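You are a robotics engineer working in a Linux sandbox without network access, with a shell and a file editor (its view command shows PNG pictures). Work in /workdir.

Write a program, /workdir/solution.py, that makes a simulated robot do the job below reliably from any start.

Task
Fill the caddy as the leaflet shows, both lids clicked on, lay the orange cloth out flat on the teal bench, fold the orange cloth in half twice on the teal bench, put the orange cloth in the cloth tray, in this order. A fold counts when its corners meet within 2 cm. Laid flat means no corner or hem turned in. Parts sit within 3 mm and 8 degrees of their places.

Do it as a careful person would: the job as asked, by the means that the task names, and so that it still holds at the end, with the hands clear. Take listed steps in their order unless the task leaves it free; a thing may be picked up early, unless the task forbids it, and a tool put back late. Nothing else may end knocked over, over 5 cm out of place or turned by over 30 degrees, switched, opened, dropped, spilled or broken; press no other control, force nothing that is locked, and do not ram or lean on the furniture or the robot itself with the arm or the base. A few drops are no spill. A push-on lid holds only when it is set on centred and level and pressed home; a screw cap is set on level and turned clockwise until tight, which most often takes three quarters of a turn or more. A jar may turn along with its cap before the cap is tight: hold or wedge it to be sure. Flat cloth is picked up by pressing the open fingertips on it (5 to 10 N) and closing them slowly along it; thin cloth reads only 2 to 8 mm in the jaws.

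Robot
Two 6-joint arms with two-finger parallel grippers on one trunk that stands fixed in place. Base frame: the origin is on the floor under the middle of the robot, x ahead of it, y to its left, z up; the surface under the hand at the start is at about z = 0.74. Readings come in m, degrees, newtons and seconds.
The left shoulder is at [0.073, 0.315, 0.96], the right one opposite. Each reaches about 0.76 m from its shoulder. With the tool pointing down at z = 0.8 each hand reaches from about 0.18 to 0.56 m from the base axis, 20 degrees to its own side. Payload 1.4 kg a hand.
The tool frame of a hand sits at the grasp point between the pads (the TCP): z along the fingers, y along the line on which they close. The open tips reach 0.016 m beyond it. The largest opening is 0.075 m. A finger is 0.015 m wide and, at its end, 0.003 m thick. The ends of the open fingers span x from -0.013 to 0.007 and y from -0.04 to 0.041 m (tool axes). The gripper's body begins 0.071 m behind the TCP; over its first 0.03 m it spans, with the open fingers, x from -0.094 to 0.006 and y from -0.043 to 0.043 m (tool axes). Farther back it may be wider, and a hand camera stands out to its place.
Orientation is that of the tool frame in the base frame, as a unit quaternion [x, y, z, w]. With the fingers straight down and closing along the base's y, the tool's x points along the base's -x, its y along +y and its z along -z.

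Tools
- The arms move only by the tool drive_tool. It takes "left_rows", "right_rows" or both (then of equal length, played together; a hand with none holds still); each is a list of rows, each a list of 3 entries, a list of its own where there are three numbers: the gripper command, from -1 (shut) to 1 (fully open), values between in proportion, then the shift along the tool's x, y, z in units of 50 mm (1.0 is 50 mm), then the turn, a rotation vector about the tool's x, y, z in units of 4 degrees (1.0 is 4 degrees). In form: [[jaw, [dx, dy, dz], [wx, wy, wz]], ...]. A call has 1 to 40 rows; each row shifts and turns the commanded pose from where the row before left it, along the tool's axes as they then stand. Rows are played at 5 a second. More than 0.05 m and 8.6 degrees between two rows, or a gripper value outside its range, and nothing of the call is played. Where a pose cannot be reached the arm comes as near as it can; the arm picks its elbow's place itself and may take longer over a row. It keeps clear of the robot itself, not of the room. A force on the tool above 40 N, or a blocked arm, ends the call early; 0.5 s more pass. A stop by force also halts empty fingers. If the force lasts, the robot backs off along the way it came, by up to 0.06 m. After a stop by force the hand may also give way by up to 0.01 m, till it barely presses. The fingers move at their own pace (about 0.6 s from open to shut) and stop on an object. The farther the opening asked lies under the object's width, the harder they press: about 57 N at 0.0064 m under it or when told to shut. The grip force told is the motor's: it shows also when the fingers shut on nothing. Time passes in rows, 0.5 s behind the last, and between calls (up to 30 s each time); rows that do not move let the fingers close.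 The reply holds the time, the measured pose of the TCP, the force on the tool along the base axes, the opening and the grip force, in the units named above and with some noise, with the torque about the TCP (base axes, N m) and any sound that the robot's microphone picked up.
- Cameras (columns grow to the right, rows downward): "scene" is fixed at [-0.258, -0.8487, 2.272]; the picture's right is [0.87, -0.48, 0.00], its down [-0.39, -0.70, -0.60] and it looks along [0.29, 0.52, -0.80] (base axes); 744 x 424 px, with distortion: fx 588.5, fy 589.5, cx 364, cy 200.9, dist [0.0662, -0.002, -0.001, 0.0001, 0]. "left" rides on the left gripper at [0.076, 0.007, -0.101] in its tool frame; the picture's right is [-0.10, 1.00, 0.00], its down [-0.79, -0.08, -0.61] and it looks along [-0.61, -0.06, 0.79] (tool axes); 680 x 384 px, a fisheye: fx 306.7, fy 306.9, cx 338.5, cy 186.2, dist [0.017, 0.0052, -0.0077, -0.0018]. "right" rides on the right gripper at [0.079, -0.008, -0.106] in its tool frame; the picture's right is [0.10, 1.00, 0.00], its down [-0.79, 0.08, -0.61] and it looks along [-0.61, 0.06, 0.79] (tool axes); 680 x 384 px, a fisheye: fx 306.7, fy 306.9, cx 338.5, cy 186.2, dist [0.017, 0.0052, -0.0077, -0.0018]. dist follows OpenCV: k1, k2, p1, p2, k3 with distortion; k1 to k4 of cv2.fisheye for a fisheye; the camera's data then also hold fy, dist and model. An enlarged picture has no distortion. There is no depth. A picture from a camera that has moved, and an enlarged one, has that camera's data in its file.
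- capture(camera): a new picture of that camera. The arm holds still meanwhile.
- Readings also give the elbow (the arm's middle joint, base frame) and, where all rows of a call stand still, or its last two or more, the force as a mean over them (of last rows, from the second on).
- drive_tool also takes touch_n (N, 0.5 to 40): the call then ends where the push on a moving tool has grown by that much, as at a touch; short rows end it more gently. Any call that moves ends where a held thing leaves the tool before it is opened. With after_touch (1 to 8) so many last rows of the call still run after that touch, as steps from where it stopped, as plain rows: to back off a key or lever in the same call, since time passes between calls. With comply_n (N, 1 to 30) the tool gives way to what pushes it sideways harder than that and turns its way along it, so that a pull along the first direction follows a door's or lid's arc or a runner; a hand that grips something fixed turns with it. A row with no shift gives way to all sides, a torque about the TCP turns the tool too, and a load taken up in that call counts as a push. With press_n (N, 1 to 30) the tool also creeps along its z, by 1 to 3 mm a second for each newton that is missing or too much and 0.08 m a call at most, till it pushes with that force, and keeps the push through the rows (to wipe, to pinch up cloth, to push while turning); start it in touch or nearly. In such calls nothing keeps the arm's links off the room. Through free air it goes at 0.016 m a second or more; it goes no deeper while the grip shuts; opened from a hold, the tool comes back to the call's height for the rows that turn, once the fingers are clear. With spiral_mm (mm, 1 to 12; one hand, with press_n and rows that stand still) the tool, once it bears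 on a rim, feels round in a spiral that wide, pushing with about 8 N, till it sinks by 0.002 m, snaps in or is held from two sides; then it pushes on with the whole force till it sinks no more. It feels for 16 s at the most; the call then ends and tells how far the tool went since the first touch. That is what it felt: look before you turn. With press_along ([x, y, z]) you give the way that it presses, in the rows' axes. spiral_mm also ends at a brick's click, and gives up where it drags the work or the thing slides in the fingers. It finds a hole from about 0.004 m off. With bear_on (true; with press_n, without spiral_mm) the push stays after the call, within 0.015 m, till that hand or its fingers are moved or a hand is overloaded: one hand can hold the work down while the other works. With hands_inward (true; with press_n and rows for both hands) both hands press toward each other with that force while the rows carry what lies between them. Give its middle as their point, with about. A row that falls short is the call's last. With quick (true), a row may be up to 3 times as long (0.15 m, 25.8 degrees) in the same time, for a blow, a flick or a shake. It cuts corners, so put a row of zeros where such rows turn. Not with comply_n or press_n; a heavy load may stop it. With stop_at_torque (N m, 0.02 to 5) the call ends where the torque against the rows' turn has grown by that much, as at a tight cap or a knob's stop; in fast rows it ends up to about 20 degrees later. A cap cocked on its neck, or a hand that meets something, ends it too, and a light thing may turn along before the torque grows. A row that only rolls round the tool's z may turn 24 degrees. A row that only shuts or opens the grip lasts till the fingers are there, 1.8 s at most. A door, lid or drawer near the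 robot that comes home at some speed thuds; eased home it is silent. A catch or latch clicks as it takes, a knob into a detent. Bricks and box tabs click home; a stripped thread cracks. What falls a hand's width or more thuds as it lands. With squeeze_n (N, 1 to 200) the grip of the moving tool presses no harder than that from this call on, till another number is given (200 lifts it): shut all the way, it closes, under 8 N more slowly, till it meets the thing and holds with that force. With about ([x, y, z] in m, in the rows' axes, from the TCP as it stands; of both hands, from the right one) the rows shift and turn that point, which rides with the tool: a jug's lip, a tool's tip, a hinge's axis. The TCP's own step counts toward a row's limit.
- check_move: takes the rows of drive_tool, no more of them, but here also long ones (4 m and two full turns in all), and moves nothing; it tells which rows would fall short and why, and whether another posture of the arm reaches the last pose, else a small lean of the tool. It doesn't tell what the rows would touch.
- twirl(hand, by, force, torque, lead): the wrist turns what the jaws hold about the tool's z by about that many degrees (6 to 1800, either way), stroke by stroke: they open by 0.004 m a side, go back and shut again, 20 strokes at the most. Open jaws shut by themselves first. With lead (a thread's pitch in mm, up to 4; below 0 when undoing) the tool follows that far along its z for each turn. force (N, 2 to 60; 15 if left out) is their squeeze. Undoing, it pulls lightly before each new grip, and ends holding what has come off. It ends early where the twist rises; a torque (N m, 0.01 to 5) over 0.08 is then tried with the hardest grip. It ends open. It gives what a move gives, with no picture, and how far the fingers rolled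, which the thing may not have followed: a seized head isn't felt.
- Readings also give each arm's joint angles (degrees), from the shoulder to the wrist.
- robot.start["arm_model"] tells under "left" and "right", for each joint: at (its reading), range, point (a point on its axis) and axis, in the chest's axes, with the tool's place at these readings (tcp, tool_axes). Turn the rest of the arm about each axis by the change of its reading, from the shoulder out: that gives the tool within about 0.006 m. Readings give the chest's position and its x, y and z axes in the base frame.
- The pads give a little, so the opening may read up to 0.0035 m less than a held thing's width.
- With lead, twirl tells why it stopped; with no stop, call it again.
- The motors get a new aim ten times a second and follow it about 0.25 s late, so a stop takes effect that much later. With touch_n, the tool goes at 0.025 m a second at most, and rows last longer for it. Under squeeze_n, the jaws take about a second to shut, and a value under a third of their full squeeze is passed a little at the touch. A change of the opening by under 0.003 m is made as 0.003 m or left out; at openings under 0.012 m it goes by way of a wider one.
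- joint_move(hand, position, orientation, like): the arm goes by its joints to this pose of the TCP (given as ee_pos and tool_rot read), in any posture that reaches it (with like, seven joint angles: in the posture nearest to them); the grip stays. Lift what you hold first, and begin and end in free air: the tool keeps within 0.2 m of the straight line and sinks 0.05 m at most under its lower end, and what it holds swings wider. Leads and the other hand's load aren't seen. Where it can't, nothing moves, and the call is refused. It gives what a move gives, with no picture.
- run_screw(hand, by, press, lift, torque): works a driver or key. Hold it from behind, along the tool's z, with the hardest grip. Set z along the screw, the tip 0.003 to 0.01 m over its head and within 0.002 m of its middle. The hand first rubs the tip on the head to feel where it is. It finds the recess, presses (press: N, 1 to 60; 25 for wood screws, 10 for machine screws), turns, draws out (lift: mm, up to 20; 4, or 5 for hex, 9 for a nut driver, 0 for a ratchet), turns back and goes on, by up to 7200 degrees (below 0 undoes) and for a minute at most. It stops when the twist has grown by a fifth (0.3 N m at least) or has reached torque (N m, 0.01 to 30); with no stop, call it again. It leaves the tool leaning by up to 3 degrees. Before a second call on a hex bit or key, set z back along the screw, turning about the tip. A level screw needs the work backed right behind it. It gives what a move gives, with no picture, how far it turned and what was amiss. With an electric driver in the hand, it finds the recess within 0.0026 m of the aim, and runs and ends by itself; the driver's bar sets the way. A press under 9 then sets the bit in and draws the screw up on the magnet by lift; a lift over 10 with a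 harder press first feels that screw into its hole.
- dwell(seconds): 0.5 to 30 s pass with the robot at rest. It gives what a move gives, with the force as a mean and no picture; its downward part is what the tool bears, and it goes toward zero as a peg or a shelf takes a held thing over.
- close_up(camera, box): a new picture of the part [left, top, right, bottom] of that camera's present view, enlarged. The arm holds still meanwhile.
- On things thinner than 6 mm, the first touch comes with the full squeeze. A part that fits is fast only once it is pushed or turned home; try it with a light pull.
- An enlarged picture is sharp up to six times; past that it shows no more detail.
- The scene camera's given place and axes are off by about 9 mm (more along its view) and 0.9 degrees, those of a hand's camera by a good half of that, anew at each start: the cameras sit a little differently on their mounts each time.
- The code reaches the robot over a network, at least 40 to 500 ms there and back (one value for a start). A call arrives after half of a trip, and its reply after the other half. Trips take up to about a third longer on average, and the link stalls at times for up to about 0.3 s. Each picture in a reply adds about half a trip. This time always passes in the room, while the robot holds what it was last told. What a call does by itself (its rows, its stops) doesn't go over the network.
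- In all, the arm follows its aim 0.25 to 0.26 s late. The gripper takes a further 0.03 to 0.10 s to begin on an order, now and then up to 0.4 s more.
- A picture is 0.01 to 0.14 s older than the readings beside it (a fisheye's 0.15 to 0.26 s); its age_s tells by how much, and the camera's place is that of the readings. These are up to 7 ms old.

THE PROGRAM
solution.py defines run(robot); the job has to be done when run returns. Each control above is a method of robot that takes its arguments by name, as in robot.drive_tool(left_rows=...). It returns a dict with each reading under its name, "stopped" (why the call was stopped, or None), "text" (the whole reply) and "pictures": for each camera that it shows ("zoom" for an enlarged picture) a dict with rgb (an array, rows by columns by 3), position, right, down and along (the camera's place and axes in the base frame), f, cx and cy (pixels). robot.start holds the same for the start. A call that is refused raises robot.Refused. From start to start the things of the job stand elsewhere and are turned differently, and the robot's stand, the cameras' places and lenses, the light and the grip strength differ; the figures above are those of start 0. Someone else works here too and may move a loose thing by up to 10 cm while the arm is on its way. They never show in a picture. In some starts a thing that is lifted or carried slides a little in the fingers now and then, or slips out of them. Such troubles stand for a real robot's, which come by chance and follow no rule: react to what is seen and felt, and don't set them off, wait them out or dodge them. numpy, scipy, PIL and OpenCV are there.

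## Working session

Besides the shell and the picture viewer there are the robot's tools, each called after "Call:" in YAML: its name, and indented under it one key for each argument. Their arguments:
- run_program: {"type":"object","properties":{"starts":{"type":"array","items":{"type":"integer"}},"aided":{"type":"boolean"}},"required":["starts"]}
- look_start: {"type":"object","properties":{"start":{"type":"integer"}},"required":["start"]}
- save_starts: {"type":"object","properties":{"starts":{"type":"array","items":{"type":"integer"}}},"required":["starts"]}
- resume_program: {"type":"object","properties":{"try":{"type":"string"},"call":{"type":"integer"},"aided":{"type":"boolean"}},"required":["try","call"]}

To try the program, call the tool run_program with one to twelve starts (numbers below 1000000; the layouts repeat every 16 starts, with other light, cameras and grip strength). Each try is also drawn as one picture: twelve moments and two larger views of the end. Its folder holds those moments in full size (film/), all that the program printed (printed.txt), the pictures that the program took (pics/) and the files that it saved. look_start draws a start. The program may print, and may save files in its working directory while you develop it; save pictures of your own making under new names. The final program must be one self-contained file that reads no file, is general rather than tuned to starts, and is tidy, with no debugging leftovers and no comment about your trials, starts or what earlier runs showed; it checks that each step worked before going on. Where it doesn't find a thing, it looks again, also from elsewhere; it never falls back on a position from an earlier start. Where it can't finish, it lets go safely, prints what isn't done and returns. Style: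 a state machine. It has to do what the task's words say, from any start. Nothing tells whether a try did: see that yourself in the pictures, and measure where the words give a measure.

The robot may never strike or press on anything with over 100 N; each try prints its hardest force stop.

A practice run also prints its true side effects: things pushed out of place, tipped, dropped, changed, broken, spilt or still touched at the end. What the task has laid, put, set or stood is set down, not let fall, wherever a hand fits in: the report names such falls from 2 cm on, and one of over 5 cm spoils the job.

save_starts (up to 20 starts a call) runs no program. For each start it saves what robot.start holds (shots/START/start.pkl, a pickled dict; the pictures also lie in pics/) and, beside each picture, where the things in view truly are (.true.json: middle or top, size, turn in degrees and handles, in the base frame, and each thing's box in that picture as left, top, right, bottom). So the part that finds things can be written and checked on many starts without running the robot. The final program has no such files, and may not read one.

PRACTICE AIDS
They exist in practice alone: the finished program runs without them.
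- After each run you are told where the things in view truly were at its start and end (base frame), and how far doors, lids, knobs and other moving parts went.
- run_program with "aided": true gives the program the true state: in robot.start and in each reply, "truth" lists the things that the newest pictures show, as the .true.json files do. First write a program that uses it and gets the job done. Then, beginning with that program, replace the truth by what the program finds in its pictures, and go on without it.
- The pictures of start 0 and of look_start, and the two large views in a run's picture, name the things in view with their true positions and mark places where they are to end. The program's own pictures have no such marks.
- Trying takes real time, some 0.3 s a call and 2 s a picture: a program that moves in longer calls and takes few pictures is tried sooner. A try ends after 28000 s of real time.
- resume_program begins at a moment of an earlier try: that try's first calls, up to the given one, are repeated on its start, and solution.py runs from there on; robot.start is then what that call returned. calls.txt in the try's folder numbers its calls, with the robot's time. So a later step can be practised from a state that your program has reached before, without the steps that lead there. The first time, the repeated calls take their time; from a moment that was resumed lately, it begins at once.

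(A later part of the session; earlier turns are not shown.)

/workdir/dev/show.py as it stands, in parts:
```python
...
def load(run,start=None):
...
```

```bash
cd /workdir/src; cat p7_cloth.py
```

```text
# --------------------------------------------------------------------- cloth

CLOTH = 0.305
UNSAG = 0.6
ZONE = Plan((0.13, -0.65), (0.8, 0.5), 0.002)
LONG_LAY = ((0.347, 0.31), (0.317, 0.28), (0.062, 0.045), (0.027, 0.033), (0.0, 0.025))
SHORT_LAY = ((0.24, 0.175), (0.21, 0.14), (0.15, 0.115), (0.035, 0.025), (0.0, 0.012))
STOW = ((0.24, 0.03), (0.2, 0.045), (0.1, 0.045), (0.02, 0.025), (0, 0.016))
FAN = ((-90, 0.06, 0), (-65, 0.075, 0), (-40, 0.065, 0), (-20, 0.05, 0), (0, 0.04, 0), (20, 0.035, -18), (40, 0.03, -35),
       (62, 0.024, -35))


def farthest(points, way):
    """The end of an outline in a direction."""
    return points[np.argsort(points @ towards(way))[-3:]].mean(0)


class Shape:
    """The cloth's outline from above. Its tips and sides count from the near left corner and the near side."""

    def __init__(self, outline):
        self.outline = on_bench(outline)
        self.area = cv2.contourArea(np.float32(outline))
        quads = on_bench(list(itertools.combinations(cv2.convexHull(np.float32(outline))[:, 0].astype(float), 4)))
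        tips = quads[cross(quads[:, 2] - quads[:, 0], quads[:, 3] - quads[:, 1])[:, 2].argmax()]
        self.tips = np.roll(tips, -np.argmin((tips + np.roll(tips, -1, 0))[:, 0]), 0)
        lines = []
        for i, (a, b) in enumerate(zip(self.tips, np.roll(self.tips, -1, 0))):
            length, out = norm(b - a), cross(unit(b - a), UP)
            part, bulge = (self.outline - a) @ (b - a) / length ** 2, (self.outline - a) @ out
            middle = (np.abs(part - 0.5) < 0.33) & (bulge > -0.04)
            if middle.sum() < 5:
                raise Trouble("the cloth's outline is not clear")
            slope, offset = np.polyfit(part[middle], bulge[middle], 1)
            lines.append((a + out * offset, b - a + out * slope))
        self.corners = np.array([a + u * cross(b - a, v)[2] / cross(u, v)[2]
                                 for (a, u), (b, v) in zip(lines, lines[-1:] + lines)])
        self.middles = (self.corners + np.roll(self.corners, -1, 0)) / 2
        self.lengths = norm(self.corners - np.roll(self.corners, -1, 0))
        self.centre = self.corners.mean(0)
        self.spans = ((self.outline - self.centre) @ unit(self.corners - self.centre).T).max(0)

    def within(self, tip, depth):
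        """A point that far inside a tip."""
        return tip + unit(self.outline[norm(self.outline - tip) < 0.04].mean(0) - tip) * depth

    def unevenness(self):
        """By what share the outline falls short of the whole square."""
        return max(1 - self.spans.min() / self.spans.max(), 1 - self.lengths.min() / self.lengths.max(),
                   1.01 - self.area / CLOTH ** 2)

    def is_near(self):
        return self.centre[0] < 0.455

    def is_narrow(self):
        """Whether the left or the right hem is turned in."""
        return self.lengths[::2].mean() < min(self.lengths[1::2].mean(), CLOTH) - 0.014

    def is_quarter(self):
        """Whether the outline is the square that two good folds leave."""
        return 0.21 < self.area / CLOTH ** 2 < 0.29 and np.all(np.abs(self.lengths - CLOTH / 2) < 0.02)


class Cloth:
    """Spreads, folds and stows the cloth."""

    def __init__(self, hands):
        self.hands = hands
        self.both = self.left, self.right = hands.left, hands.right
        self.last_held, self.misses = None, 0

    @property
    def tray(self):
        return self.hands.survey.pose_of("tray")

    @property
    def site(self):
        """The middle of the free stretch of bench between tray and caddy."""
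        return vec(np.clip(self.tray.p[0] + 0.01, 0.39, 0.43), self.tray.p[1] + 0.305, BENCH_Z)

    def _viewpoint(self, arm, target, alone):
        side, other = np.sign(arm.chain.base[1]), self.both[arm is self.left]
        for lean, distance, yaw in itertools.product((5, 10, 15, 20, 25, 30, 40), (0.44, 0.40), (55, 70, 40, 20, 0)):
            goal = self.hands.viewing(arm, target, pointing(-side * yaw, lean), distance, down=24)
            balls = arm.balls(goal)
            room = apart(balls, other.balls(other.pose)) - 0.03 if alone else (balls[:, 1] - target[1]) * side - BALL_RADII
            if arm.comfortable(goal) and np.all(room > 0):
                return goal
        raise Trouble("there is no view of the cloth")

    @staticmethod
    def _outline(plan, pictures, z=BENCH_Z + 0.002):
        """The largest patch that some picture shows orange and none shows as bench or tray."""
        orange, teal, blue = (np.max([plan.view(picture, picture.colour(name), z) for picture in pictures], 0) > 0.5
                              for name in ("orange", "teal", "blue"))
        outlines = cv2.findContours(np.uint8(orange & ~teal & ~blue), cv2.RETR_EXTERNAL, cv2.CHAIN_APPROX_NONE)[0]
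        outline = max(outlines, key=cv2.contourArea, default=None)
        if outline is None or cv2.contourArea(outline) * plan.cell ** 2 < 0.02 ** 2:
            raise Trouble("the cloth was not found")
        return plan.place(outline[:, 0, ::-1])

    def see(self, target, arms=None):
        """The cloth's shape, from pictures with the fingers open and shut."""
        hands, arms = self.hands, arms or self.both
        hands.travel({arm: self._viewpoint(arm, target, len(arms) == 1) for arm in arms}, 0.88, jaws=OPEN, rest=1)
        pictures = [hands.look(arm) for arm in arms]
        hands.grip(arms, 0.0)
        return Shape(self._outline(ZONE, pictures + [hands.look(arm) for arm in arms]))

    def approach(self, spots, opening):
        """Bring the fingertips close over their (point, yaw); gives the stances in which they will touch."""
        hands = self.hands
        stances = hands.stances({arm: Stance(point + UP * 0.001, yaw) for arm, (point, yaw) in spots.items()}, opening, 0.03)
        overs = hands.stances({arm: stance._replace(tip=tipped(*stance).p - tipped(*stance).R[:, 2] * 0.05)
                               for arm, stance in stances.items()}, opening)
        hands.travel({arm: tipped(*stance) for arm, stance in overs.items()}, 0.86, jaws=opening, rest=1)
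        return stances

    def touch_down(self, stances, force):
        hands, goals = self.hands, {arm: tipped(*stance) for arm, stance in stances.items()}
        hovers = {arm: shifted(goal, UP * 0.012) for arm, goal in goals.items()}
        hands.straight(hovers, 0.012, rest=1)
        hands.settle(hovers, 0.0015, 2)
        hands.straight(goals, 0.004)
        hands.push({arm: -force * UP for arm in stances})

    def pinch(self, stances, force=6, drift=np.zeros(3)):
        """Press the open fingertips on the cloth and close them along it."""
        hands, rows = self.hands, int(max(arm.jaw for arm in stances) / 0.005) + 1
        self.touch_down(stances, force)
        for _ in range(5):
            if hands.grip(stances, 0.0, rows, drift) and hands.grip(stances, 0.0, 2):
                break
            loose = [arm for arm in stances if arm.name in (hands.reply["stopped"] or "")]
            rows, drift = 4, np.zeros(3)
            if loose:
                hands.push({arm: -force * UP for arm in loose})
        self.check_hold(stances)

    @staticmethod
    def check_hold(arms):
        if any(not 0.0008 < arm.width < 0.02 for arm in arms):
            raise Trouble("the cloth is not in the fingers")

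    def rise(self, arms, height=0.07):
        self.hands.sweep({arm: [arm.stance._replace(tip=arm.stance.tip + UP * height)] for arm in arms})

    def release(self, arms, opening=0.04):
        self.hands.grip(arms, opening, 4)
        self.rise(arms)

    def line(self):
        """The middle, the heading and the length of the line from the right fingertips to the left."""
        left, right = (arm.stance.tip for arm in self.both)
        return (left + right) / 2, heading(left - right), norm(left - right)

    def swing(self, stops, length, step=0.015):
        """Carry the line between the hands through stops: (its middle, its heading, the two hands' yaws)."""
        self.hands.sweep({arm: [Stance(middle + towards(way) * length * side, *vec(yaws[i])) for middle, way, yaws in stops]
                          for i, (arm, side) in enumerate(zip(self.both, (0.5, -0.5)))}, step, rest=1)
        self.check_hold(self.both)

    def hoist(self, top, way, yaws, length):
        """Lift the cloth off the bench, then turn it in the air."""
        middle, first, _ = self.line()
        held, spin = np.array([arm.stance.yaw for arm in self.both]), np.degrees(wrapped(np.radians(way - first)))
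        aloft = vec((middle + top)[:2] / 2, top[2] - 0.25 * (top[2] - BENCH_Z))
        self.swing([(middle + UP * 0.05, first, held), (aloft, first, held)]
                   + [(top, first + spin * part, held + (yaws - held) * part) for part in (1 / 3, 2 / 3, 1)], length, 0.02)

    def _hem_holds(self, shape):
        """Ways to hold one side by its ends, the best first: a long side, not the one last held, that needs little turning."""
        options = []
        for side, away in itertools.product(range(4), (False, True)):
            ends, mirror = shape.tips[[(side + away) % 4, (side + 1 - away) % 4]], -1 if away else 1
            spin = np.degrees(wrapped(np.radians(90 - heading(ends[0] - ends[1]))))
            spots = {arm: (shape.within(end, 0.018 + 0.01 * (self.misses % 3)), yaw * mirror - spin / 2)
                     for arm, end, yaw in zip(self.both, ends, (-45, 45))}
            if abs(spin) < 100:
                length = min(norm(ends[0] - ends[1]), CLOTH - 0.005)
                cost = (0.0002 if shape.is_narrow() else 0.0006) * abs(spin) - length + 0.12 * (side == self.last_held)
                options.append((cost + 0.005 * (side == 1) + 0.002 * away, side, spots, spin, away))
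        return sorted(options, key=lambda option: option[0])

    def spread(self, shape):
        """Take up one side by its ends, stretch it, and lay the cloth down by drawing it over the bench."""
        for _, side, spots, spin, away in self._hem_holds(shape):
            with suppress(Trouble):
                stances = self.approach(spots, 0.05)
                break
        else:
            raise Trouble("there is no way to take up the cloth")
        self.last_held, self.misses = side, self.misses + 1
        self.pinch(stances)
        self.last_held, self.misses, mirror = (2, 0, -1) if away else (0, 0, 1)
        yaws = np.clip([arm.stance.yaw + spin for arm in self.both], -100, 100)
        top, easy, length = self.site + UP * 0.32, np.array([-30.0, 30.0]) * mirror, self.line()[2]
        self.hoist(top, 90, easy, length)
        while length < CLOTH - 0.028 and length - self.line()[2] < 0.01:
            length = min(length + 0.024, CLOTH - 0.028)
            self.swing([(top, 90, easy)], length, 0.02)
        middle = vec(0.475, self.site[1:]) if away else self.site
        self.swing([(middle + vec((back - 0.137) * mirror, 0, height), 90, easy if height > 0.1 else yaws)
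                    for back, height in LONG_LAY], self.line()[2])
        self.release(self.both)
        return middle

    def drag(self, shape, away):
        """Press on the far or the near corners and pull them along and apart: what is turned under behind unrolls."""
        hands, leading, trailing = self.hands, *([[3, 2], [0, 1]][::1 if away else -1])
        spots = [shape.within(tip, 0.022) for tip in shape.tips[leading]]
        veer = 2 * (shape.spans[trailing] - 0.5 * shape.spans[leading]) @ [1, -1]
        middle = vec(0.63 if away else 0.285, self.site[1] + (np.clip(veer, -0.015, 0) if away else np.clip(veer, 0, 0.04)), BENCH_Z)
        half = min(norm(spots[0] - spots[1]) + 0.04, CLOTH - 0.022) / 2
        stances = self.approach({arm: (spot, hands.bearing(arm, spot)) for arm, spot in zip(self.both, spots)}, 0.0)
        self.touch_down(stances, 3)
        hands.sweep({arm: [stances[arm]._replace(tip=middle + vec(0, side, 0.001), lean=0)]
                     for arm, side in zip(self.both, (half, -half))}, 0.012, press=3, rest=1)
        self.rise(self.both, 0.05)
        return middle + vec(-0.135 if away else 0.135, 0, 0)

    def fold_once(self, shape):
        """Hang the cloth from the ends of its middle line and lay it down double. The right hand keeps its hold."""
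        ends = shape.middles[[3, 1]] - unit(shape.middles[2] - shape.middles[0]) * 0.001
        ends += unit(ends[::-1] - ends) * 0.012
        self.left.strictness = self.right.strictness = 4
        stances = self.approach({arm: (end, heading(ends[1] - ends[0])) for arm, end in zip(self.both, ends)}, 0.05)
        self.pinch({arm: stance._replace(roll=-UNSAG) for arm, stance in stances.items()})
        yaws, length = np.array([-90, -90]), self.line()[2] + 0.003
        crease = np.maximum(self.site - vec(CLOTH / 4, 0, 0), [0.335, -1, 0])
        stops = [(crease + vec(back, 0, height), 90, yaws) for back, height in SHORT_LAY]
        self.hoist(*stops[0], length)
        self.swing(stops[1:], length, 0.012)
        middle, _, length = self.line()
        self.release([self.left])
        return on_bench(middle), length / 2

    def lead(self, held):
        """Move the held end of the crease exactly to a place just over the lower half."""
        hands, right = self.hands, self.right
        goal = tipped(*hands.stances({right: Stance(held, 82, 0, FAN[-1][2])}, 0.0)[right])
        hands.straight({right: goal}, 0.008, rest=1)
        hands.settle({right: goal}, 0.0015, 3, vec(0, 0, TIP))
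        self.check_hold([right])

    def _overhead(self, target):
        """A pose of the left hand that looks steeply down on a point and leaves the right one room to go on."""
        left, right = self.both
        others = right.balls(stacked([right.pose, tipped(*right.stance._replace(tip=right.stance.tip + [-0.06, 0.03, 0], yaw=82))]))
        for slant, distance, yaw, roll in itertools.product((0, 6, 12, 20, 30), (0.36, 0.42), (-90, -60, -115), (25, 10, 40)):
            goal = self.hands.viewing(left, target, pointing(yaw, slant - 20, roll), distance, 20, -roll)
            if left.comfortable(goal) and apart(left.balls(goal), others).min() > 0.03:
                return goal
        raise Trouble("there is no view of the cloth's corners")

    def fold_twice(self, pivot, radius):
        """Turn the right half over like a fan, until its free corner comes to lie on that of the left half."""
        hands, left, right, near = self.hands, self.left, self.right, pivot + vec(0.138, CLOTH / 2, 0)
        plan = Plan(near[:2] - [0.07, 0.13], near[:2] + [0.11, 0.06], 0.001)
        hands.park(left)
        right.strictness = 3
        hands.sweep({right: [Stance(pivot + towards(way) * np.sqrt((radius - 0.005) ** 2 - height ** 2) + UP * height, way, 0, roll)
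                             for way, height, roll in FAN]}, 0.01, rest=1)
        self.check_hold([right])
        hands.travel({left: self._overhead(near + vec(0.015, -0.025, 0))}, jaws=OPEN, rest=1)
        outline = on_bench(self._outline(plan, [hands.look(left)], BENCH_Z + 0.006))
        under = farthest(outline[norm(outline - near) < 0.035], 45)
        if norm(under - near) > 0.025:
            raise Trouble("the first fold is askew")
        self.lead(pivot + towards(78) * radius + UP * FAN[-1][1])
        for short in (0.011, 0.0):
            outline = on_bench(self._outline(plan, [hands.look(left)], BENCH_Z + 0.007))
            beyond = outline[outline[:, 0] > under[0] + 0.004]
            if not len(beyond):
                break
            miss = under + vec(short, 0.003 - 0.8 * short, 0) - farthest(beyond, 40)
            if norm(miss) > 0.04 + 3 * short:
                raise Trouble("the upper half of the cloth has not turned over cleanly")
            held = on_bench(right.stance.tip) + vec(miss[0], miss[1] + 0.8 * miss[0], FAN[-1][1])
            self.lead(vec(held[0], pivot[1] + np.clip(held[1] - pivot[1], radius - 0.02, radius + 0.016), held[2]))
        self.release([right])
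        left.strictness = right.strictness = 1
        return (pivot + under) / 2

    def stow(self, packet):
        """Take the packet by its last crease, which wraps all layers, and draw it over the rim into the tray."""
        hands, right = self.hands, self.right
        side = int(np.argmin(packet.middles[:, 1]))
        first = heading(cross(packet.corners[(side + 1) % 4] - packet.corners[side], UP)) % 360
        last = 270 + np.degrees(wrapped(4 * turn_of(self.tray.R)[2]) / 4)
        spot = packet.middles[side] - towards(first) * 0.008
        hands.park(self.left)
        right.strictness = 4
        stance = self.approach({right: (spot, first - 270)}, 0.044)[right]
        self.pinch({right: stance._replace(tip=stance.tip + UP * 0.0015, roll=-4)}, 5, -towards(first) * 0.028)
        right.strictness = 1
        end = self.tray.p + towards(last) * 0.062
        stops = [(spot + UP * 0.015, first)] + [(end - towards(last) * back + UP * height, last) for back, height in STOW
                                                if back <= max((end - spot) @ towards(last), 0)]
        hands.sweep({right: [Stance(tip, course - 270, 0) for tip, course in stops]}, 0.012, rest=1)
        self.check_hold([right])
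        self.release([right], 0.03)

    def in_tray(self, packet):
        return np.abs(to_local(self.tray, packet.outline)[:, :2]).max() < FIXTURES["tray"].half[0] - 0.004

    def put_down(self):
        """Lay what the hands still hold on the bench, and let go."""
        hands = self.hands
        self.left.strictness = self.right.strictness = 1
        spots = {arm: self.site + vec(-0.1, np.clip(arm.stance.tip[1] - self.site[1], -0.14, 0.14), 0.03)
                 for arm in self.both if arm.laden and arm.stance.tip[2] > BENCH_Z + 0.05}
        with suppress(Trouble):
            if len(spots) == 1:
                hands.park(*(arm for arm in self.both if not arm.laden))
            if spots:
                hands.sweep({arm: [arm.stance._replace(tip=spot)] for arm, spot in spots.items()})
        for arm in self.both:
            hands.regain(arm)
        hands.grip(self.both, 0.04, 4)
        for arm in sorted(self.both, key=lambda arm: -arm.pose.p[2]):
            with suppress(Trouble):
                hands.park(arm)
```

```bash
cd /workdir/src; cat p8_job.py
```

```text
# --------------------------------------------------------- the state machine

STEPS = ("fill the caddy", "lay the cloth out flat", "fold the cloth twice", "put the cloth in the tray")
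MOST_VISITS = {"calibrate": 3, "find_part": 5, "insert_part": 18, "inspect_cloth": 40, "spread_cloth": 12,
               "drag_cloth": 30, "fold_once": 5, "stow_cloth": 4}
SETBACKS = (Trouble, ValueError, IndexError, cv2.error)
SEARCH = ((0, 0), (0.12, 0), (0, 0.15), (0, -0.2))


class Job:
    """Each state does one thing, checks it and returns the state that follows. A setback leads to a recovery state."""

    def __init__(self, robot):
        self.hands = Hands(robot)
        self.caddy, self.cloth = Caddy(self.hands), Cloth(self.hands)
        self.steps_done, self.visits = 0, Counter()
        self.part, self.attempts = None, 0
        self.middle = self.shape = self.crease = None
        self.drags = self.misses = 0

    def run(self, state):
        while state is not None:
            name = state.__name__
            self.visits[name, self.part] += 1
            if self.visits[name, self.part] > MOST_VISITS.get(name, 12):
                print(f"Giving up: {name} has been tried too often.")
                state = self.finish
            try:
                state = state()
            except SETBACKS as setback:
                print(f"{name}: {setback}")
                state = self.recover_cloth if self.steps_done else self.recover_part if self.part else self.calibrate

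    def calibrate(self):
        self.hands.calibrate()
        return self.choose_part

    def choose_part(self):
        self.part = next((name for name in PARTS if name not in self.caddy.seated), None)
        self.attempts = 0
        if self.part is None:
            self.hands.maps.pop("cloth", None)
            self.steps_done, self.middle = 1, self.cloth.site
            return self.inspect_cloth
        return self.take_part if self.part in self.caddy.parts.poses else self.find_part

    def find_part(self):
        self.caddy.survey()
        if self.part in self.caddy.parts.poses:
            return self.take_part
        if PARTS[self.part].on == "caddy" and self.caddy.sits(self.part):
            self.caddy.seated.append(self.part)
            return self.choose_part
        raise Trouble(f"the {self.part} was not found")

    def take_part(self):
        self.caddy.take(self.part)
        return self.carry_part

    def carry_part(self):
        self.caddy.carry(self.part)
        return self.set_part_down if self.caddy.spot else self.insert_part

    def set_part_down(self):
        self.caddy.set_down(self.part)
        return self.take_part

    def insert_part(self):
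        if self.caddy.insert(self.part, self.attempts):
            return self.release_part
        self.attempts += 1
        if self.attempts < 6:
            return self.insert_part
        self.attempts = 0
        self.caddy.divert(self.part)
        return self.carry_part

    def release_part(self):
        """Let go of a part that was felt to go home. Should it not show there, see whether it has come out again."""
        caddy, part = self.caddy, self.part
        caddy.let_go(part, caddy.seat(part).pose)
        if not caddy.sits(part):
            caddy.survey()
            if part in caddy.parts.poses:
                return self.take_part
            print(f"The {part} was felt to go home, but could not be made out in its place.")
        caddy.seated.append(part)
        caddy.parts.note(part, caddy.seat(part).pose)
        return self.choose_part

    def recover_part(self):
        self.caddy.withdraw(self.part)
        return self.carry_part if self.caddy.holds(self.part) else self.find_part

    def inspect_cloth(self):
        """Decide by the cloth's outline whether it is flat, wants smoothing, or has to be taken up and spread."""
        self.steps_done, self.misses = 1, self.misses + 1
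        self.shape = shape = self.cloth.see(self.middle + vec(SEARCH[(self.misses - 1) % len(SEARCH)], 0))
        self.middle, self.misses = self.cloth.site, 0
        uneven, near = shape.unevenness(), shape.is_near()
        placed = near and shape.middles[1, 1] > self.cloth.tray.p[1] + 0.135
        if placed and uneven < min(0.045 + 0.0015 * self.visits["inspect_cloth", None], 0.07):
            self.steps_done = 2
            return self.fold_once
        stuck = shape.is_narrow() or near and (self.drags >= 4 or self.drags >= 2 and uneven > 0.1)
        return self.spread_cloth if stuck or shape.area < 0.68 * CLOTH ** 2 else self.drag_cloth

    def spread_cloth(self):
        self.middle, self.drags = self.cloth.spread(self.shape), 0
        return self.inspect_cloth

    def drag_cloth(self):
        self.drags += 1
        self.middle = self.cloth.drag(self.shape, self.shape.is_near())
        return self.inspect_cloth

    def fold_once(self):
        self.crease = self.cloth.fold_once(self.shape)
        return self.fold_again

    def fold_again(self):
        self.middle = self.cloth.fold_twice(*self.crease)
        return self.inspect_packet

    def inspect_packet(self):
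        self.shape = self.cloth.see(self.middle)
        if not self.shape.is_quarter():
            raise Trouble("the cloth's corners do not meet")
        self.steps_done = 3
        return self.stow_cloth

    def stow_cloth(self):
        self.cloth.stow(self.shape)
        return self.inspect_tray

    def inspect_tray(self):
        self.shape = self.cloth.see(self.cloth.tray.p, [self.hands.right])
        if not self.cloth.in_tray(self.shape):
            raise Trouble("the cloth is not wholly in the tray")
        self.steps_done = 4
        return self.finish

    def recover_cloth(self):
        self.cloth.put_down()
        return self.inspect_packet if self.steps_done == 3 and self.visits["inspect_packet", None] < 4 else self.inspect_cloth

    def finish(self):
        """Set down whatever is still held, take the hands clear and tell what is left undone."""
        with suppress(*SETBACKS):
            if self.part and self.caddy.holds(self.part):
                self.caddy.divert(self.part)
                self.caddy.carry(self.part)
                self.caddy.set_down(self.part)
            elif 0 < self.steps_done < len(STEPS):
                self.cloth.put_down()
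        with suppress(*SETBACKS):
            self.hands.park(self.hands.left, self.hands.right)
        undone = STEPS[self.steps_done:]
        print("Not done: " + "; ".join(undone) + "." if undone else "The job is done.")


def run(robot):
    job = Job(robot)
    job.run(job.calibrate)
```

```bash
cd /workdir/src; for f in old7b old7c old7d old7e old7f; do echo "=== $f"; grep -n -A1 "    def " $f.txt | cut -c1-170 | grep -v "^--"; done; echo; sed -n '/def fold_twice/,/def stow/p' old7g.txt
```

```text
=== old7b
=== old7c
=== old7d
=== old7e
=== old7f

    def fold_twice(self, strip, way):
        """Carry the near end over to the far one. The hands turn as the end does, so that it comes to lie flat."""
        hands, left, right = self.hands, self.left, self.right
        near, far = (strip.corners[strip.corner(towards(way + angle))] for angle in (135, 45))
        way = heading(far - near)
        along, across = towards(way), towards(way + 90)
        left.strictness = 5
        stance = self.approach({left: (near + towards(way - 45) * 0.016, way - 45)}, 0.06)[left]
        tip, inward = self.spot_corner(left, near, towards(way + 135))
        self.pinch({left: stance._replace(tip=tip + inward * 0.016 + UP * 0.001)})
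        left.strictness = right.strictness = 2
        starts, width = on_bench([arm.stance.tip for arm in self.both]), self.line()[2]

        def arc(corner, *stops):
            ends = corner - across * [[0.002], [0.002 + width]] - along * [[0.043], [0.028]]
            hands.sweep({arm: [Stance(start + (end - start) * part + UP * height, way + first + spin * turned, 0)
                               for part, height, turned in stops]
                         for arm, start, end, first, spin in zip(self.both, starts, ends, (-45, 0), (-90, -130))},
                        0.01, rest=1)
            self.check_hold(self.both)

        far = far - along * 0.09
        arc(far, (0, 0.04, 0.2), (0, 0.13, 0.6), (0.25, 0.11, 0.8), (0.7, 0.045, 1))
        far = self.spot_corner(left, far, towards(way + 45))[0]
        arc(far, (1, 0.014, 1))
        self.release(self.both)
        return far, way

    def smooth(self, corner, way, inside):
        """Sweep the fingertips outward just over the top layers, which turns a curled corner flat."""
        hands, along = self.hands, towards(way)
        start = corner - along * 0.065 - towards(way + 90) * inside + UP * 0.009
        stance = hands.stances({self.left: Stance(start, way - 90, 0)}, 0.0)[self.left]
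        goal = {self.left: tipped(*stance)}
        hands.travel({self.left: shifted(tipped(*stance), UP * 0.03)}, 0.82, jaws=0.0)
        hands.straight(goal, 0.008, rest=1)
        hands.settle(goal, 0.001, 2)
        hands.sweep({self.left: [stance._replace(tip=start + along * ahead + UP * height)
                                 for ahead, height in ((0.08, 0), (0.09, 0.03))]}, 0.008)

    def stow(self, packet, way):
```

```bash
cd /workdir/runs; for d in 07[5-9]_* 08*_* 09[0-7]_*; do [ -f $d/printed.txt ] && echo "$d $(stat -c %y $d/printed.txt | cut -c12-16) $(grep -o 'see packet.*MAX [0-9]* xy [0-9]*\|see tray.*MAX [0-9]*' $d/printed.txt | sed 's/ A.*MAX//' | tr '\n' ';' | cut -c1-120)"; done | awk 'NF>2'; python3 - <<'E'
import json,glob
f=sorted(glob.glob('/workdir/shots/0/pics/*scene*.true.json'))[0]
t=json.load(open(f))
t=t if isinstance(t,list) else t.get('things',t)
for x in t:
    if 'cloth' in str(x.get('name')): print(x)
E
```

```text
{'name': 'orange cloth', 'centre': [0.378, -0.047, 0.756], 'corners': [[0.438, 0.027, 0.743], [0.263, 0.033, 0.743], [0.265, -0.105, 0.749], [0.478, -0.084, 0.759]], 'top_z': 0.797, 'own_corners': [[0.403, -0.012, 0.741], [0.451, -0.062, 0.741], [0.28, -0.117, 0.741], [0.263, 0.033, 0.743]], 'lies_open': 0.31, 'box': [391, 216, 457, 274]}
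{'name': 'cloth tray', 'top': [0.385, -0.3, 0.744], 'size': [0.223, 0.223], 'yaw': -90.0}
{'name': 'cloth tray', 'centre': [0.385, -0.3, 0.752], 'size': [0.235, 0.235, 0.025], 'yaw': -90.0, 'tilt': 0, 'foot_top_z': [0.74, 0.765], 'box': [417, 256, 533, 360]}
```

```bash
cd /workdir/runs; ls | tr '\n' ' ' | cut -c1-6000 | fold -w 220; ls 099_start8 | head -30
```

```text
002_start3 003_start3 004_start4 005_start0 005_start13 005_start2 005_start9 006_start3 007_start3 008_start3 009_start0 009_start13 009_start2 009_start4 010_start2 010_start4 011_start2 012_start2 013_start2 014_start
2 015_start2 016_start2 017_start2 018_start0 018_start12 018_start15 018_start2 018_start4 018_start8 019_start4 020_start4 021_start0 021_start12 021_start15 021_start2 021_start4 021_start8 022_start0 022_start12 022_
start15 022_start16 022_start18 022_start2 022_start20 022_start24 022_start28 022_start31 022_start4 022_start8 023_start0 023_start12 023_start15 023_start16 023_start18 023_start2 023_start20 023_start24 023_start28 0
23_start31 023_start4 023_start8 024_start0 024_start12 024_start15 024_start16 024_start18 024_start2 024_start20 024_start24 024_start28 024_start31 024_start4 024_start8 025_start0 025_start12 025_start15 025_start16 
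025_start18 025_start2 025_start20 025_start24 025_start28 025_start31 025_start4 025_start8 026_start20 027_start20 028_start20 029_start20 030_start20 031_start20 032_start20 033_start20 034_start20 035_start20 036_sta
rt20 037_start20 038_start20 039_start20 040_start20 041_start20 042_start20 043_start20 044_start20 045_start20 046_start20 047_start20 048_start20 049_start20 050_start20 051_start20 052_start20 053_start20 054_start20
 055_start20 056_start20 057_start20 058_start20 059_start20 060_start20 061_start20 062_start20 063_start20 064_start0 065_start4 066_start16 067_start20 068_start31 069_start0 069_start16 069_start20 069_start32 069_st
art36 069_start4 069_start48 069_start52 070_start0 070_start1 070_start10 070_start11 070_start13 070_start2 070_start3 070_start5 070_start7 070_start9 071_start1 071_start10 071_start11 071_start13 071_start14 071_sta
rt3 071_start5 071_start7 072_start11 072_start13 072_start14 072_start3 072_start5 072_start9 073_start11 073_start13 073_start14 073_start3 073_start5 073_start9 074_start2 074_start3 074_start4 074_start5 074_start9 0
75_start0 076_start0 077_start0 078_start0 079_start0 080_start0 081_start0 082_start0 083_start0 084_start0 085_start0 086_start0 087_start0 088_start0 089_start0 090_start0 091_start0 092_start0 093_start0 094_start0 0
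95_start0 096_start0 097_start1 097_start13 097_start2 097_start3 097_start4 097_start5 097_start6 097_start7 097_start8 097_start9 098_start0 098_start10 098_start11 098_start12 098_start15 098_start2 098_start4 098_sta
rt6 098_start7 098_start9 099_start1 099_start10 099_start12 099_start13 099_start14 099_start3 099_start5 099_start6 099_start7 099_start8 100_start8 
calls.txt
ck110.pkl
ck126.pkl
ck141.pkl
ck165.pkl
ck181.pkl
ck222.pkl
ck246.pkl
ck270.pkl
ck293.pkl
ck36.pkl
ck42.pkl
ck65.pkl
ck86.pkl
film
film.png
log.pkl
pics
printed.txt
say.txt
solution.py
```

```bash
cd /workdir/src; cat old7c.txt | head -60; echo ......; cat old7e.txt | head -70
```

```text
def closeup(m,arm,point,h=70):
    p=m.look(arm); u=p.project(point).clip([h+1,h*.6+1],[678-h,382-h*.6]); m.look(arm,[u[0]-h,u[1]-h*.6,u[0]+h,u[1]+h*.6])
def gaps(m,tag,way):
    c=corners(m); F=np.array([towards(way),towards(way+90),UP]).T; d=norm(c[:,None]-c[None]); say(tag,m.calls,'max',mm(d.max()),mm((c-c.mean(0)*[1,1,0]-UP*BENCH_Z)@F),'top',mm(truth(m,'orange cloth')['top_z']-.74))
def rel(m,tag,base,way): say(tag,m.calls,mm((corners(m)-base)@np.array([towards(way),towards(way+90),UP]).T))
def fold1(m,C,shape,delta,way=28.,roll=35):
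    ends=shape.middles[[3,1]]; ends+=unit(ends[::-1]-ends)*[[.012],[.012]]; ends-=unit(shape.middles[2]-shape.middles[0])*delta
    C.pinch(C.approach({arm:(end,heading(ends[0]-ends[1])) for arm,end in zip(C.both,ends)},.05))
    centre=vec(.46,max(-.01,C.tray.p[1]+.28),BENCH_Z)
    stops=[(centre+towards(way+90)*(back-CLOTH/4)+UP*height,way,np.array([way,way])) for back,height in SHORT_LAY]
    length=C.line()[2]+.003; C.hoist(*stops[0],length); C.swing([(*s[:2],[[way,0,0],[way,0,roll*k/3]]) for k,s in enumerate(stops[1:])],length,.012); C.release([m.left]); return centre

def zfold(m,C,s,depth,op,w2):
    L,R=C.both; way=m.way; near=np.array([s.corners[s.corner(towards(way+a))] for a in (135,225)]); way=heading(s.corners[s.corner(towards(way+45))]-near[0])
    L.strictness=5; R.strictness=8
    st=C.approach({L:(near[0]+towards(way-45)*depth,way-45)},op)[L]
    tip,inward=C.spot_corner(L,near[0],towards(way+135))
    C.pinch({L:st._replace(tip=tip+inward*depth+UP*.001)})
    middle,hd,ln=C.line(); att=lambda w:[[w-45,20,0],[w,0,25]]; fw=towards(w2); L.strictness=R.strictness=4
    base=vec(.335,middle[1]+.05,BENCH_Z); at=lambda s_,h:(base+fw*s_+UP*h,w2+90,att(w2))
    C.swing([(middle+UP*.04+towards(way)*.01,hd,att(way))],ln); closeup(m,L,L.stance.tip,130)
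    C.swing([(middle+UP*.22+towards(way)*.09,hd,att(way)),at(.03,.31),at(-.03,.30)],ln,.015); m.look(L); m.picture('scene'); rel(m,'hung',base,w2)
    C.swing([at(0,.265),at(.12,.19),at(.205,.135),at(.14,.125),at(.085,.09),at(.06,.045)],ln,.012); m.look(L); rel(m,'over',base,w2)
    say(' tips',mm((np.array([a.stance.tip for a in C.both])-base)@np.array([fw,towards(w2+90),UP]).T),*['%.0f/%.0f/%.0f'%a.stance[1:] for a in C.both])
    for a in C.both: closeup(m,a,a.stance.tip-UP*.025-fw*.03,170)
    c=corners(m); low=c[np.argsort(c[:,2])[:2]].mean(0); goal=on_bench(low)+fw*(depth*.7+.008)-towards(w2+90)*(depth*.7+.004+ln/2)
    if 'FAKE' in globals(): goal=base
    C.swing([(goal+UP*.012,w2+90,att(w2))],ln,.008); m.look(L); rel(m,'down',base,w2); C.release(C.both,.05); L.strictness=R.strictness=1; m.way=w2
    return goal+fw*.055
def work(robot):
    m=begin(robot); C=Cloth(m); k=nth(86)
    if 'FAKE' in globals(): m.maps={}; rect(m,C.site,.152,.152); m.flat=seen(m,C,C.site,'x'); m.truth={'orange cloth':{'own_corners':m.model,'top_z':0},'cleaning caddy':{'centre':[0,0]},'cloth tray':{'centre':[0,0]}}
    if not hasattr(m,'strip'): m.way=22.; c=fold1(m,C,m.flat,.004,m.way); rect(m,c,.152,.076,m.way); m.strip=seen(m,C,c,'fold1',[m.left]); checkpoint(m,tag='strip')
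    c=zfold(m,C,m.strip,.024,.07,0.)
    rect(m,c,.076,.076,m.way); m.packet=seen(m,C,c,'fold2'); gaps(m,'free',m.way); checkpoint(m,tag='packet')
......

def closeup(m,arm,point,h=70):
    p=m.look(arm); u=p.project(point).clip([h+1,h*.6+1],[678-h,382-h*.6]); m.look(arm,[u[0]-h,u[1]-h*.6,u[0]+h,u[1]+h*.6])
def gaps(m,tag,way):
    c=corners(m); F=np.array([towards(way),towards(way+90),UP]).T; d=norm(c[:,None]-c[None]); say(tag,m.calls,'max',mm(d.max()),mm((c-c.mean(0)*[1,1,0]-UP*BENCH_Z)@F),'top',mm(truth(m,'orange cloth')['top_z']-.74))
def rel(m,tag,base,way): say(tag,m.calls,mm((corners(m)-base)@np.array([towards(way),towards(way+90),UP]).T))
def fold1(m,C,shape,delta,way=28.,roll=35):
    ends=shape.middles[[3,1]]; ends+=unit(ends[::-1]-ends)*[[.012],[.012]]; ends-=unit(shape.middles[2]-shape.middles[0])*delta
    C.pinch(C.approach({arm:(end,heading(ends[0]-ends[1])) for arm,end in zip(C.both,ends)},.05))
    centre=vec(.43,max(-.01,C.tray.p[1]+.27),BENCH_Z)
    stops=[(centre+towards(way+90)*(back-CLOTH/4)+UP*height,way,np.array([way,way])) for back,height in SHORT_LAY]
    length=C.line()[2]+.003; C.hoist(*stops[0],length); C.swing(stops[1:],length,.012); C.release(C.both); return centre

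def fold2(m,C,s,inside,h,op,deep=.012):
    L,R=C.both; side=int(np.argmax(s.middles@towards(m.way+90))); a,b=s.corners[side],s.corners[(side+1)%4]; out=cross(unit(b-a),UP); way=heading(out)-90; along=towards(way); F=np.array([along,out]).T
    mid=(s.middles[(side+1)%4]+s.middles[(side+3)%4])/2; near=s.outline[np.abs((s.outline-mid)@along)<.02]; depth=(near-mid)@out
    edge,crease=mid+out*depth[depth>0].mean(),mid+out*depth[depth<0].mean(); rel(m,'start w%d'%(norm(edge-crease)*1e3),edge,way)
    L.strictness=R.strictness=8
    st=C.approach({L:(edge-out*.012,way-90),R:(crease+out*inside,way+90)},.05)
    C.pinch({R:st[R]}); r=R.stance; m.grip([L],0.); m.sweep({L:[Stance(edge+UP*.07,way-90,20)],R:[r._replace(tip=r.tip+UP*h+out*.2*h,roll=0)]},.008,rest=1)
    if 'FAKE' in globals(): nose=edge-out*.035
    else:
        p=m.look(L); o=(on_bench(C._outline(Plan(edge[:2]-.2,edge[:2]+.2,.001),[p]))-edge)@F; ends=np.array([o[np.argmax(o@[k,1])] for k in (-1,1)]); a0=ends[:,0].mean()
        hem=np.array([o[np.abs(o[:,0]-a0-k*.05)<.006,1].max() for k in (-1,1)]); nose=edge+along*a0+out*hem.mean(); say(' ends',mm(ends),'hem',mm(hem)); rel(m,' lifted',edge,way)
    m.grip([L],op); l=m.stances({L:Stance(nose-out*deep+UP*.001,way-90,15)},op)[L]; C.touch_down({L:l},3); closeup(m,L,nose,150); C.pinch({L:l})
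    say(' L',mm((L.stance.tip-edge)@F),'R',mm((R.stance.tip-edge)@F),'len',mm(C.line()[2])); rel(m,' pinched',edge,way)
    middle,hd,ln=C.line(); centre=vec(.41,middle[1],BENCH_Z); w2=way*.5; leans=[a.stance.lean for a in C.both]; att=lambda w,t:[[w-90,leans[0],t],[w+90,leans[1],-t]]; ln=max(ln,.132); middle=on_bench(middle)
    C.swing([(middle+UP*(h+.02),hd,att(hd-90,0)),(middle+UP*.19,hd,att(hd-90,12))],ln,.012); closeup(m,L,L.stance.tip-UP*.03,150); gaps(m,'hung',way)
    C.swing([(centre+towards(w2)*(back-CLOTH/4)+UP*h,w2+90,att(w2,t)) for back,h,t in ((.2,.18,10),(.18,.145,10),(.13,.11,10),(.035,.03,5),(0,.015,0))],ln,.012); m.look(L); gaps(m,'laid',w2)
    C.release(C.both); m.way=w2; L.strictness=R.strictness=1; return centre
def work(robot):
    m=begin(robot); C=Cloth(m); k=nth(90)
    if 'FAKE' in globals(): m.maps={}; m.way=28.; rect(m,vec(.43,-.01,.74),.152,.076,28); m.strip=seen(m,C,C.site,'x'); m.truth={'orange cloth':{'own_corners':m.model,'top_z':0},'cleaning caddy':{'centre':[0,0]},'cloth tray':{'centre':[0,0]}}
    if not hasattr(m,'strip'): m.way=25.; c=fold1(m,C,m.flat,.004,m.way); m.strip=seen(m,C,c,'fold1'); checkpoint(m,tag='strip')
    c=fold2(m,C,m.strip,0.,*[(.07,.07),(.095,.075)][k])
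    rect(m,c,.076,.076,m.way); m.packet=seen(m,C,c,'fold2'); gaps(m,'free',m.way); checkpoint(m,tag='packet')
```

```bash
cd /workdir/src; cat dbg.py x0.py z2.py; cat p0_head.py | sed -n 1,152p
```

```text
import pickle as _pk, time as _tm, os as _os, traceback as _tb
LOG = []
def log(*a):
    LOG.append(a)
def say(*a):
    LOG.append(('say', ' '.join(np.array2string(x, precision=4, suppress_small=True, max_line_width=200) if isinstance(x, np.ndarray) else (f'{x:.4f}' if isinstance(x, float) else str(x)) for x in a)))
def dump():
    _pk.dump(LOG, open('log.pkl', 'wb'))
    open('say.txt', 'w').write('\n'.join(e[1] for e in LOG if e[0] == 'say')+'\n')
_call = Motion.call
def _logged(self, control, **arguments):
    r = _call(self, control, **arguments)
    self.calls = getattr(self, 'calls', 0) + 1
    if r.get('truth'): self.truth = {**getattr(self,'truth',{}), **{t['name']: t for t in r['truth'] if 'centre' in t or 'bench' in t['name']}}
    LOG.append(('call', self.calls, control, arguments, r))
    return r
Motion.call = _logged
_look = Hands.look
def _looked(self, arm, *a, **k):
    p = _look(self, arm, *a, **k)
    LOG.append(('look', self.calls, arm.name, tuple(p.pose), tuple(p.tool), p.opening, self.survey.state.copy()))
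    return p
Hands.look = _looked
def truth(m, name):
    return {**{t['name']: t for t in m.robot.start.get('truth', []) if 'centre' in t or 'bench' in t['name']}, **getattr(m, 'truth', {})}[name]
def gauge(m):
    if 'centre' not in truth(m,'cloth tray'): m.truth['cloth tray']['centre']=m.truth['cloth tray']['top']
    return vec((m.survey.pose_of('caddy').p[:2] - truth(m, 'cleaning caddy')['centre'][:2] + m.survey.pose_of('tray').p[:2] - truth(m, 'cloth tray')['centre'][:2]) / 2, 0)
class _P(_pk.Pickler):
    def persistent_id(self, o):
        if o is _ROBOT[0]: return 'robot'
        if isinstance(o, type) and globals().get(o.__name__) is o and o.__module__ == __name__: return 'class:' + o.__name__
class _U(_pk.Unpickler):
    def persistent_load(self, i): return _ROBOT[0] if i == 'robot' else globals()[i[6:]]
_ROBOT = [None]
def checkpoint(m, obj=None, tag=''):
    say('checkpoint', m.calls, tag, 't=%.0f' % m.reply.get('time_s',0))
    reply, m.reply = m.reply, {k: v for k, v in m.reply.items() if k != 'pictures'}
    _P(open('ck%d.pkl' % m.calls, 'wb')).dump(obj or m); m.reply = reply
def restore(path):
    o = _U(open(path, 'rb')).load(); m = getattr(o, 'hands', o)
    m.__dict__.setdefault('maps',{}); m.__dict__.setdefault('snaps',0)
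    for a in m.arms.values(): a.__dict__.setdefault('astray', False); a.chain=Chain(_ROBOT[0].start['arm_model'][a.name], np.array(_ROBOT[0].start['chest position'])) if 'FAKE' in globals() else a.chain
    return o
def guarded(robot, work):
    _ROBOT[0] = robot
    try: work(robot)
    except Exception as e: say("EXC",repr(e),[(f.name,f.lineno) for f in _tb.extract_tb(e.__traceback__)][1:]); print("EXC",repr(e)[:150])
    finally: dump()
def run(robot): guarded(robot, work)
def corners(m): return np.array(truth(m,'orange cloth')['own_corners'])+gauge(m)
def mm(a): return str((np.asarray(a)*1e3).round().astype(int).tolist())
def tell(m,tag):
    t=truth(m,'orange cloth'); say(tag,m.calls,'open',t['lies_open'],'top',t['top_z'],mm(corners(m)))
def _js(s):
    import json; return json.load(open(f'/workdir/shots/{s}/pics/000_scene.true.json'))['things']
def layout(robot):
    if 'FAKE' in globals(): return FAKE
    def key(T): return np.array([t for t in T if t['name']=='orange cloth'][0]['own_corners'])
    k=int(np.argmin([np.abs(key(_js(s))-key(robot.start['truth'])).sum() for s in range(16)]))
    base=_pk.load(open(f'/workdir/shots/{k}/start.pkl','rb'))['pictures']['scene']
    return k+16*int(norm(np.array(base['position'])-robot.start['pictures']['scene']['position'])>1e-3)
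def begin(robot):
    """fresh: calibrate; resumed: the checkpoint whose hands stand as now"""
    import glob
    if 'FAKE' in globals():
        m=restore(glob.glob('/workdir/runs/018_start0/ck*.pkl')[0]); m.posts={}; m.variant=FAKE; m.stage=0
        for a in m.arms.values(): a.told=a.chain.forward(a.q)
        if _os.environ.get('XY'):
            X,Y=map(float,_os.environ['XY'].split(',')); m.survey.state[38:40]=X-.005,Y+.26; m.survey.state[41:43]=X-.105,Y-.4
            m.posts={n:Post(to_world(m.survey.pose_of('caddy'),vec(x,y,.006)),r,.1) for n,(x,y,r) in HOLES.items()}
        return m
    if RESUME=='auto':
        import glob
        q=np.array(robot.start['left_joint angles']+robot.start['right_joint angles']) if 'left_ee_pos' in robot.start else None
        run,call=eval(open('/workdir/next.txt').read())[nth(FIRST)]; ck=sorted(glob.glob('/workdir/runs/%s/ck*.pkl'%run),key=lambda f:int(f.split('ck')[-1][:-4])); m=restore([f for f in ck if int(f.split('ck')[-1][:-4])<=call][-1])
        m.calls=call; m.call('dwell',seconds=.5)
        for a in m.arms.values(): a.jaw=a.width*(a.width>.005); a.astray=True; m.regain(a)
        return m
    if RESUME: return restore('/workdir/runs/%s.pkl'%RESUME)
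    m=Hands(robot); m.variant=layout(robot); m.stage=0; m.calibrate()
    m.truth={**{t['name']:t for t in robot.start['truth'] if 'centre' in t},**m.truth}; checkpoint(m); return m

_sw=Hands.sweep
def _sweep(self,ways,*a,**k):
    way=ways.get(self.right,[])
    if STATE[0]=='fold_again' and len(way)==len(FAN) or STATE[0]=='fold_once' and len(way)==4:
        for i in range(len(way)):
            _sw(self,{arm:w[i:i+1] for arm,w in ways.items()},*a,**k); r=self.reply
            if STATE[0]=='fold_again':
                P=JOB[0].crease[0]; self.picture('left'); say('  flip',self.calls,mm(self.right.stance.tip-P),mm(corners(self)-P))
            else: self.picture('right'); say('  lay',self.calls,mm(self.right.stance.tip),mm(corners(self)))
            self.reply=r
    else: _sw(self,ways,*a,**k)
Hands.sweep=_sweep
_park=Hands.park
def _pk2(self,*arms):
    if STATE[0]=='fold_again':
        P=JOB[0].crease[0]; self.travel({self.left:Pose(P+vec(.03,.24,.13),pointing(-70,35))},0.88,jaws=OPEN)
    else: _park(self,*arms)
Hands.park=_pk2
"""Fill the cleaning caddy, then flatten the cloth, fold it twice and put it in the tray."""
import itertools
import re
from collections import Counter, namedtuple
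from contextlib import suppress

import cv2
import numpy as np
from scipy.linalg import block_diag
from scipy.ndimage import gaussian_filter1d
from scipy.spatial.transform import Rotation

BENCH_Z = 0.74
HANDS = ("left", "right")
OPEN = 0.075
TIP = 0.015
UP = np.array([0.0, 0.0, 1.0])


class Trouble(Exception):
    """A step did not work; the state machine decides whether to try again."""


# ------------------------------------------------------------------ geometry

Pose = namedtuple("Pose", "p R")
Stance = namedtuple("Stance", "tip yaw lean roll", defaults=(0.0, 0.0))


def vec(*parts):
    return np.hstack(parts).astype(float)


def norm(v):
    return np.linalg.norm(v, axis=-1)


def unit(v):
    v = np.asarray(v, float)
    return v / (norm(v)[..., None] + 1e-12)


def dot(a, b):
    return (a * b).sum(-1)


def cross(a, b):
    return a[..., [1, 2, 0]] * b[..., [2, 0, 1]] - a[..., [2, 0, 1]] * b[..., [1, 2, 0]]


def spun(axis, angle, v):
    """Vectors turned about unit axes."""
    cos, sin = np.cos(angle)[..., None], np.sin(angle)[..., None]
    return v * cos + cross(axis, v) * sin + axis * dot(axis, v)[..., None] * (1 - cos)


def turn(rotvec):
    return cv2.Rodrigues(np.asarray(rotvec, float))[0]


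def turn_of(matrix):
    return Rotation.from_matrix(matrix).as_rotvec()


def squared_up(matrix):
    u, _, v = np.linalg.svd(matrix)
    return u @ v


def angle_about(axis, a, b):
    return np.arctan2(dot(axis, cross(a, b)), dot(a, b) - dot(a, axis) * dot(b, axis))


def wrapped(angle):
    return (angle + np.pi) % (2 * np.pi) - np.pi


def heading(v):
    return np.degrees(np.arctan2(v[1], v[0]))


def towards(degrees):
    angle = np.radians(degrees)
    return np.stack([np.cos(angle), np.sin(angle), 0 * angle], -1)


def on_bench(xy):
    xy = np.asarray(xy)[..., :2]
    return np.concatenate([xy, np.full_like(xy[..., :1], BENCH_Z)], -1)


def pointing(yaw=0.0, lean=0.0, roll=0.0):
    """Tool axes: the camera looks along yaw; the fingers lean that way, and roll to its left."""
    yaw, lean, roll = np.broadcast_arrays(yaw, lean, roll)
    across, down = (spun(towards(yaw), np.radians(roll), v) for v in (towards(yaw + 90), -UP))
    along = spun(across, -np.radians(lean), down)
    return np.stack([cross(across, along), across, along], -1)


def tipped(tip, yaw, lean, roll=0.0):
    """The tool's pose with the lowest edge of its fingertips at a point."""
    rot, edge = pointing(yaw, lean, roll), 0.006 * np.clip(np.asarray(lean) / 10, -1, 1)
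    return Pose(tip - rot[..., 2] * TIP - rot[..., 0] * edge[..., None], rot)


def stance_of(pose):
    _, across, along = pose.R.T
    yaw = heading(cross(across, UP))
    lean, roll = np.degrees(np.arcsin(np.clip([along @ towards(yaw), across[2]], -1, 1)))
    return Stance(pose.p - tipped(0, yaw, lean, roll).p, yaw, lean, roll)


def stacked(poses):
    return Pose(*map(np.array, zip(*poses)))


def picked(poses, which):
    return Pose(poses.p[which], poses.R[which])


def shifted(pose, by):
    return Pose(pose.p + by, pose.R)


def between(a, b, part):
    return Pose(a.p + (b.p - a.p) * part, a.R @ turn(turn_of(a.R.T @ b.R) * part))


def to_world(pose, points):
    return pose.p + np.asarray(points) @ pose.R.T


def carried(poses, points):
    """Where each of several poses takes the same points."""
    return poses.p[..., None, :] + points @ np.swapaxes(poses.R, -1, -2)


def to_local(pose, points):
    return (np.asarray(points) - pose.p) @ pose.R


def joint(outer, inner):
    """A pose that is given in the axes of another."""
    return Pose(to_world(outer, inner.p), outer.R @ inner.R)


def relative(outer, pose):
    return Pose(to_local(outer, pose.p), outer.R.T @ pose.R)


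def upright(point):
    return Pose(point, np.eye(3))
```

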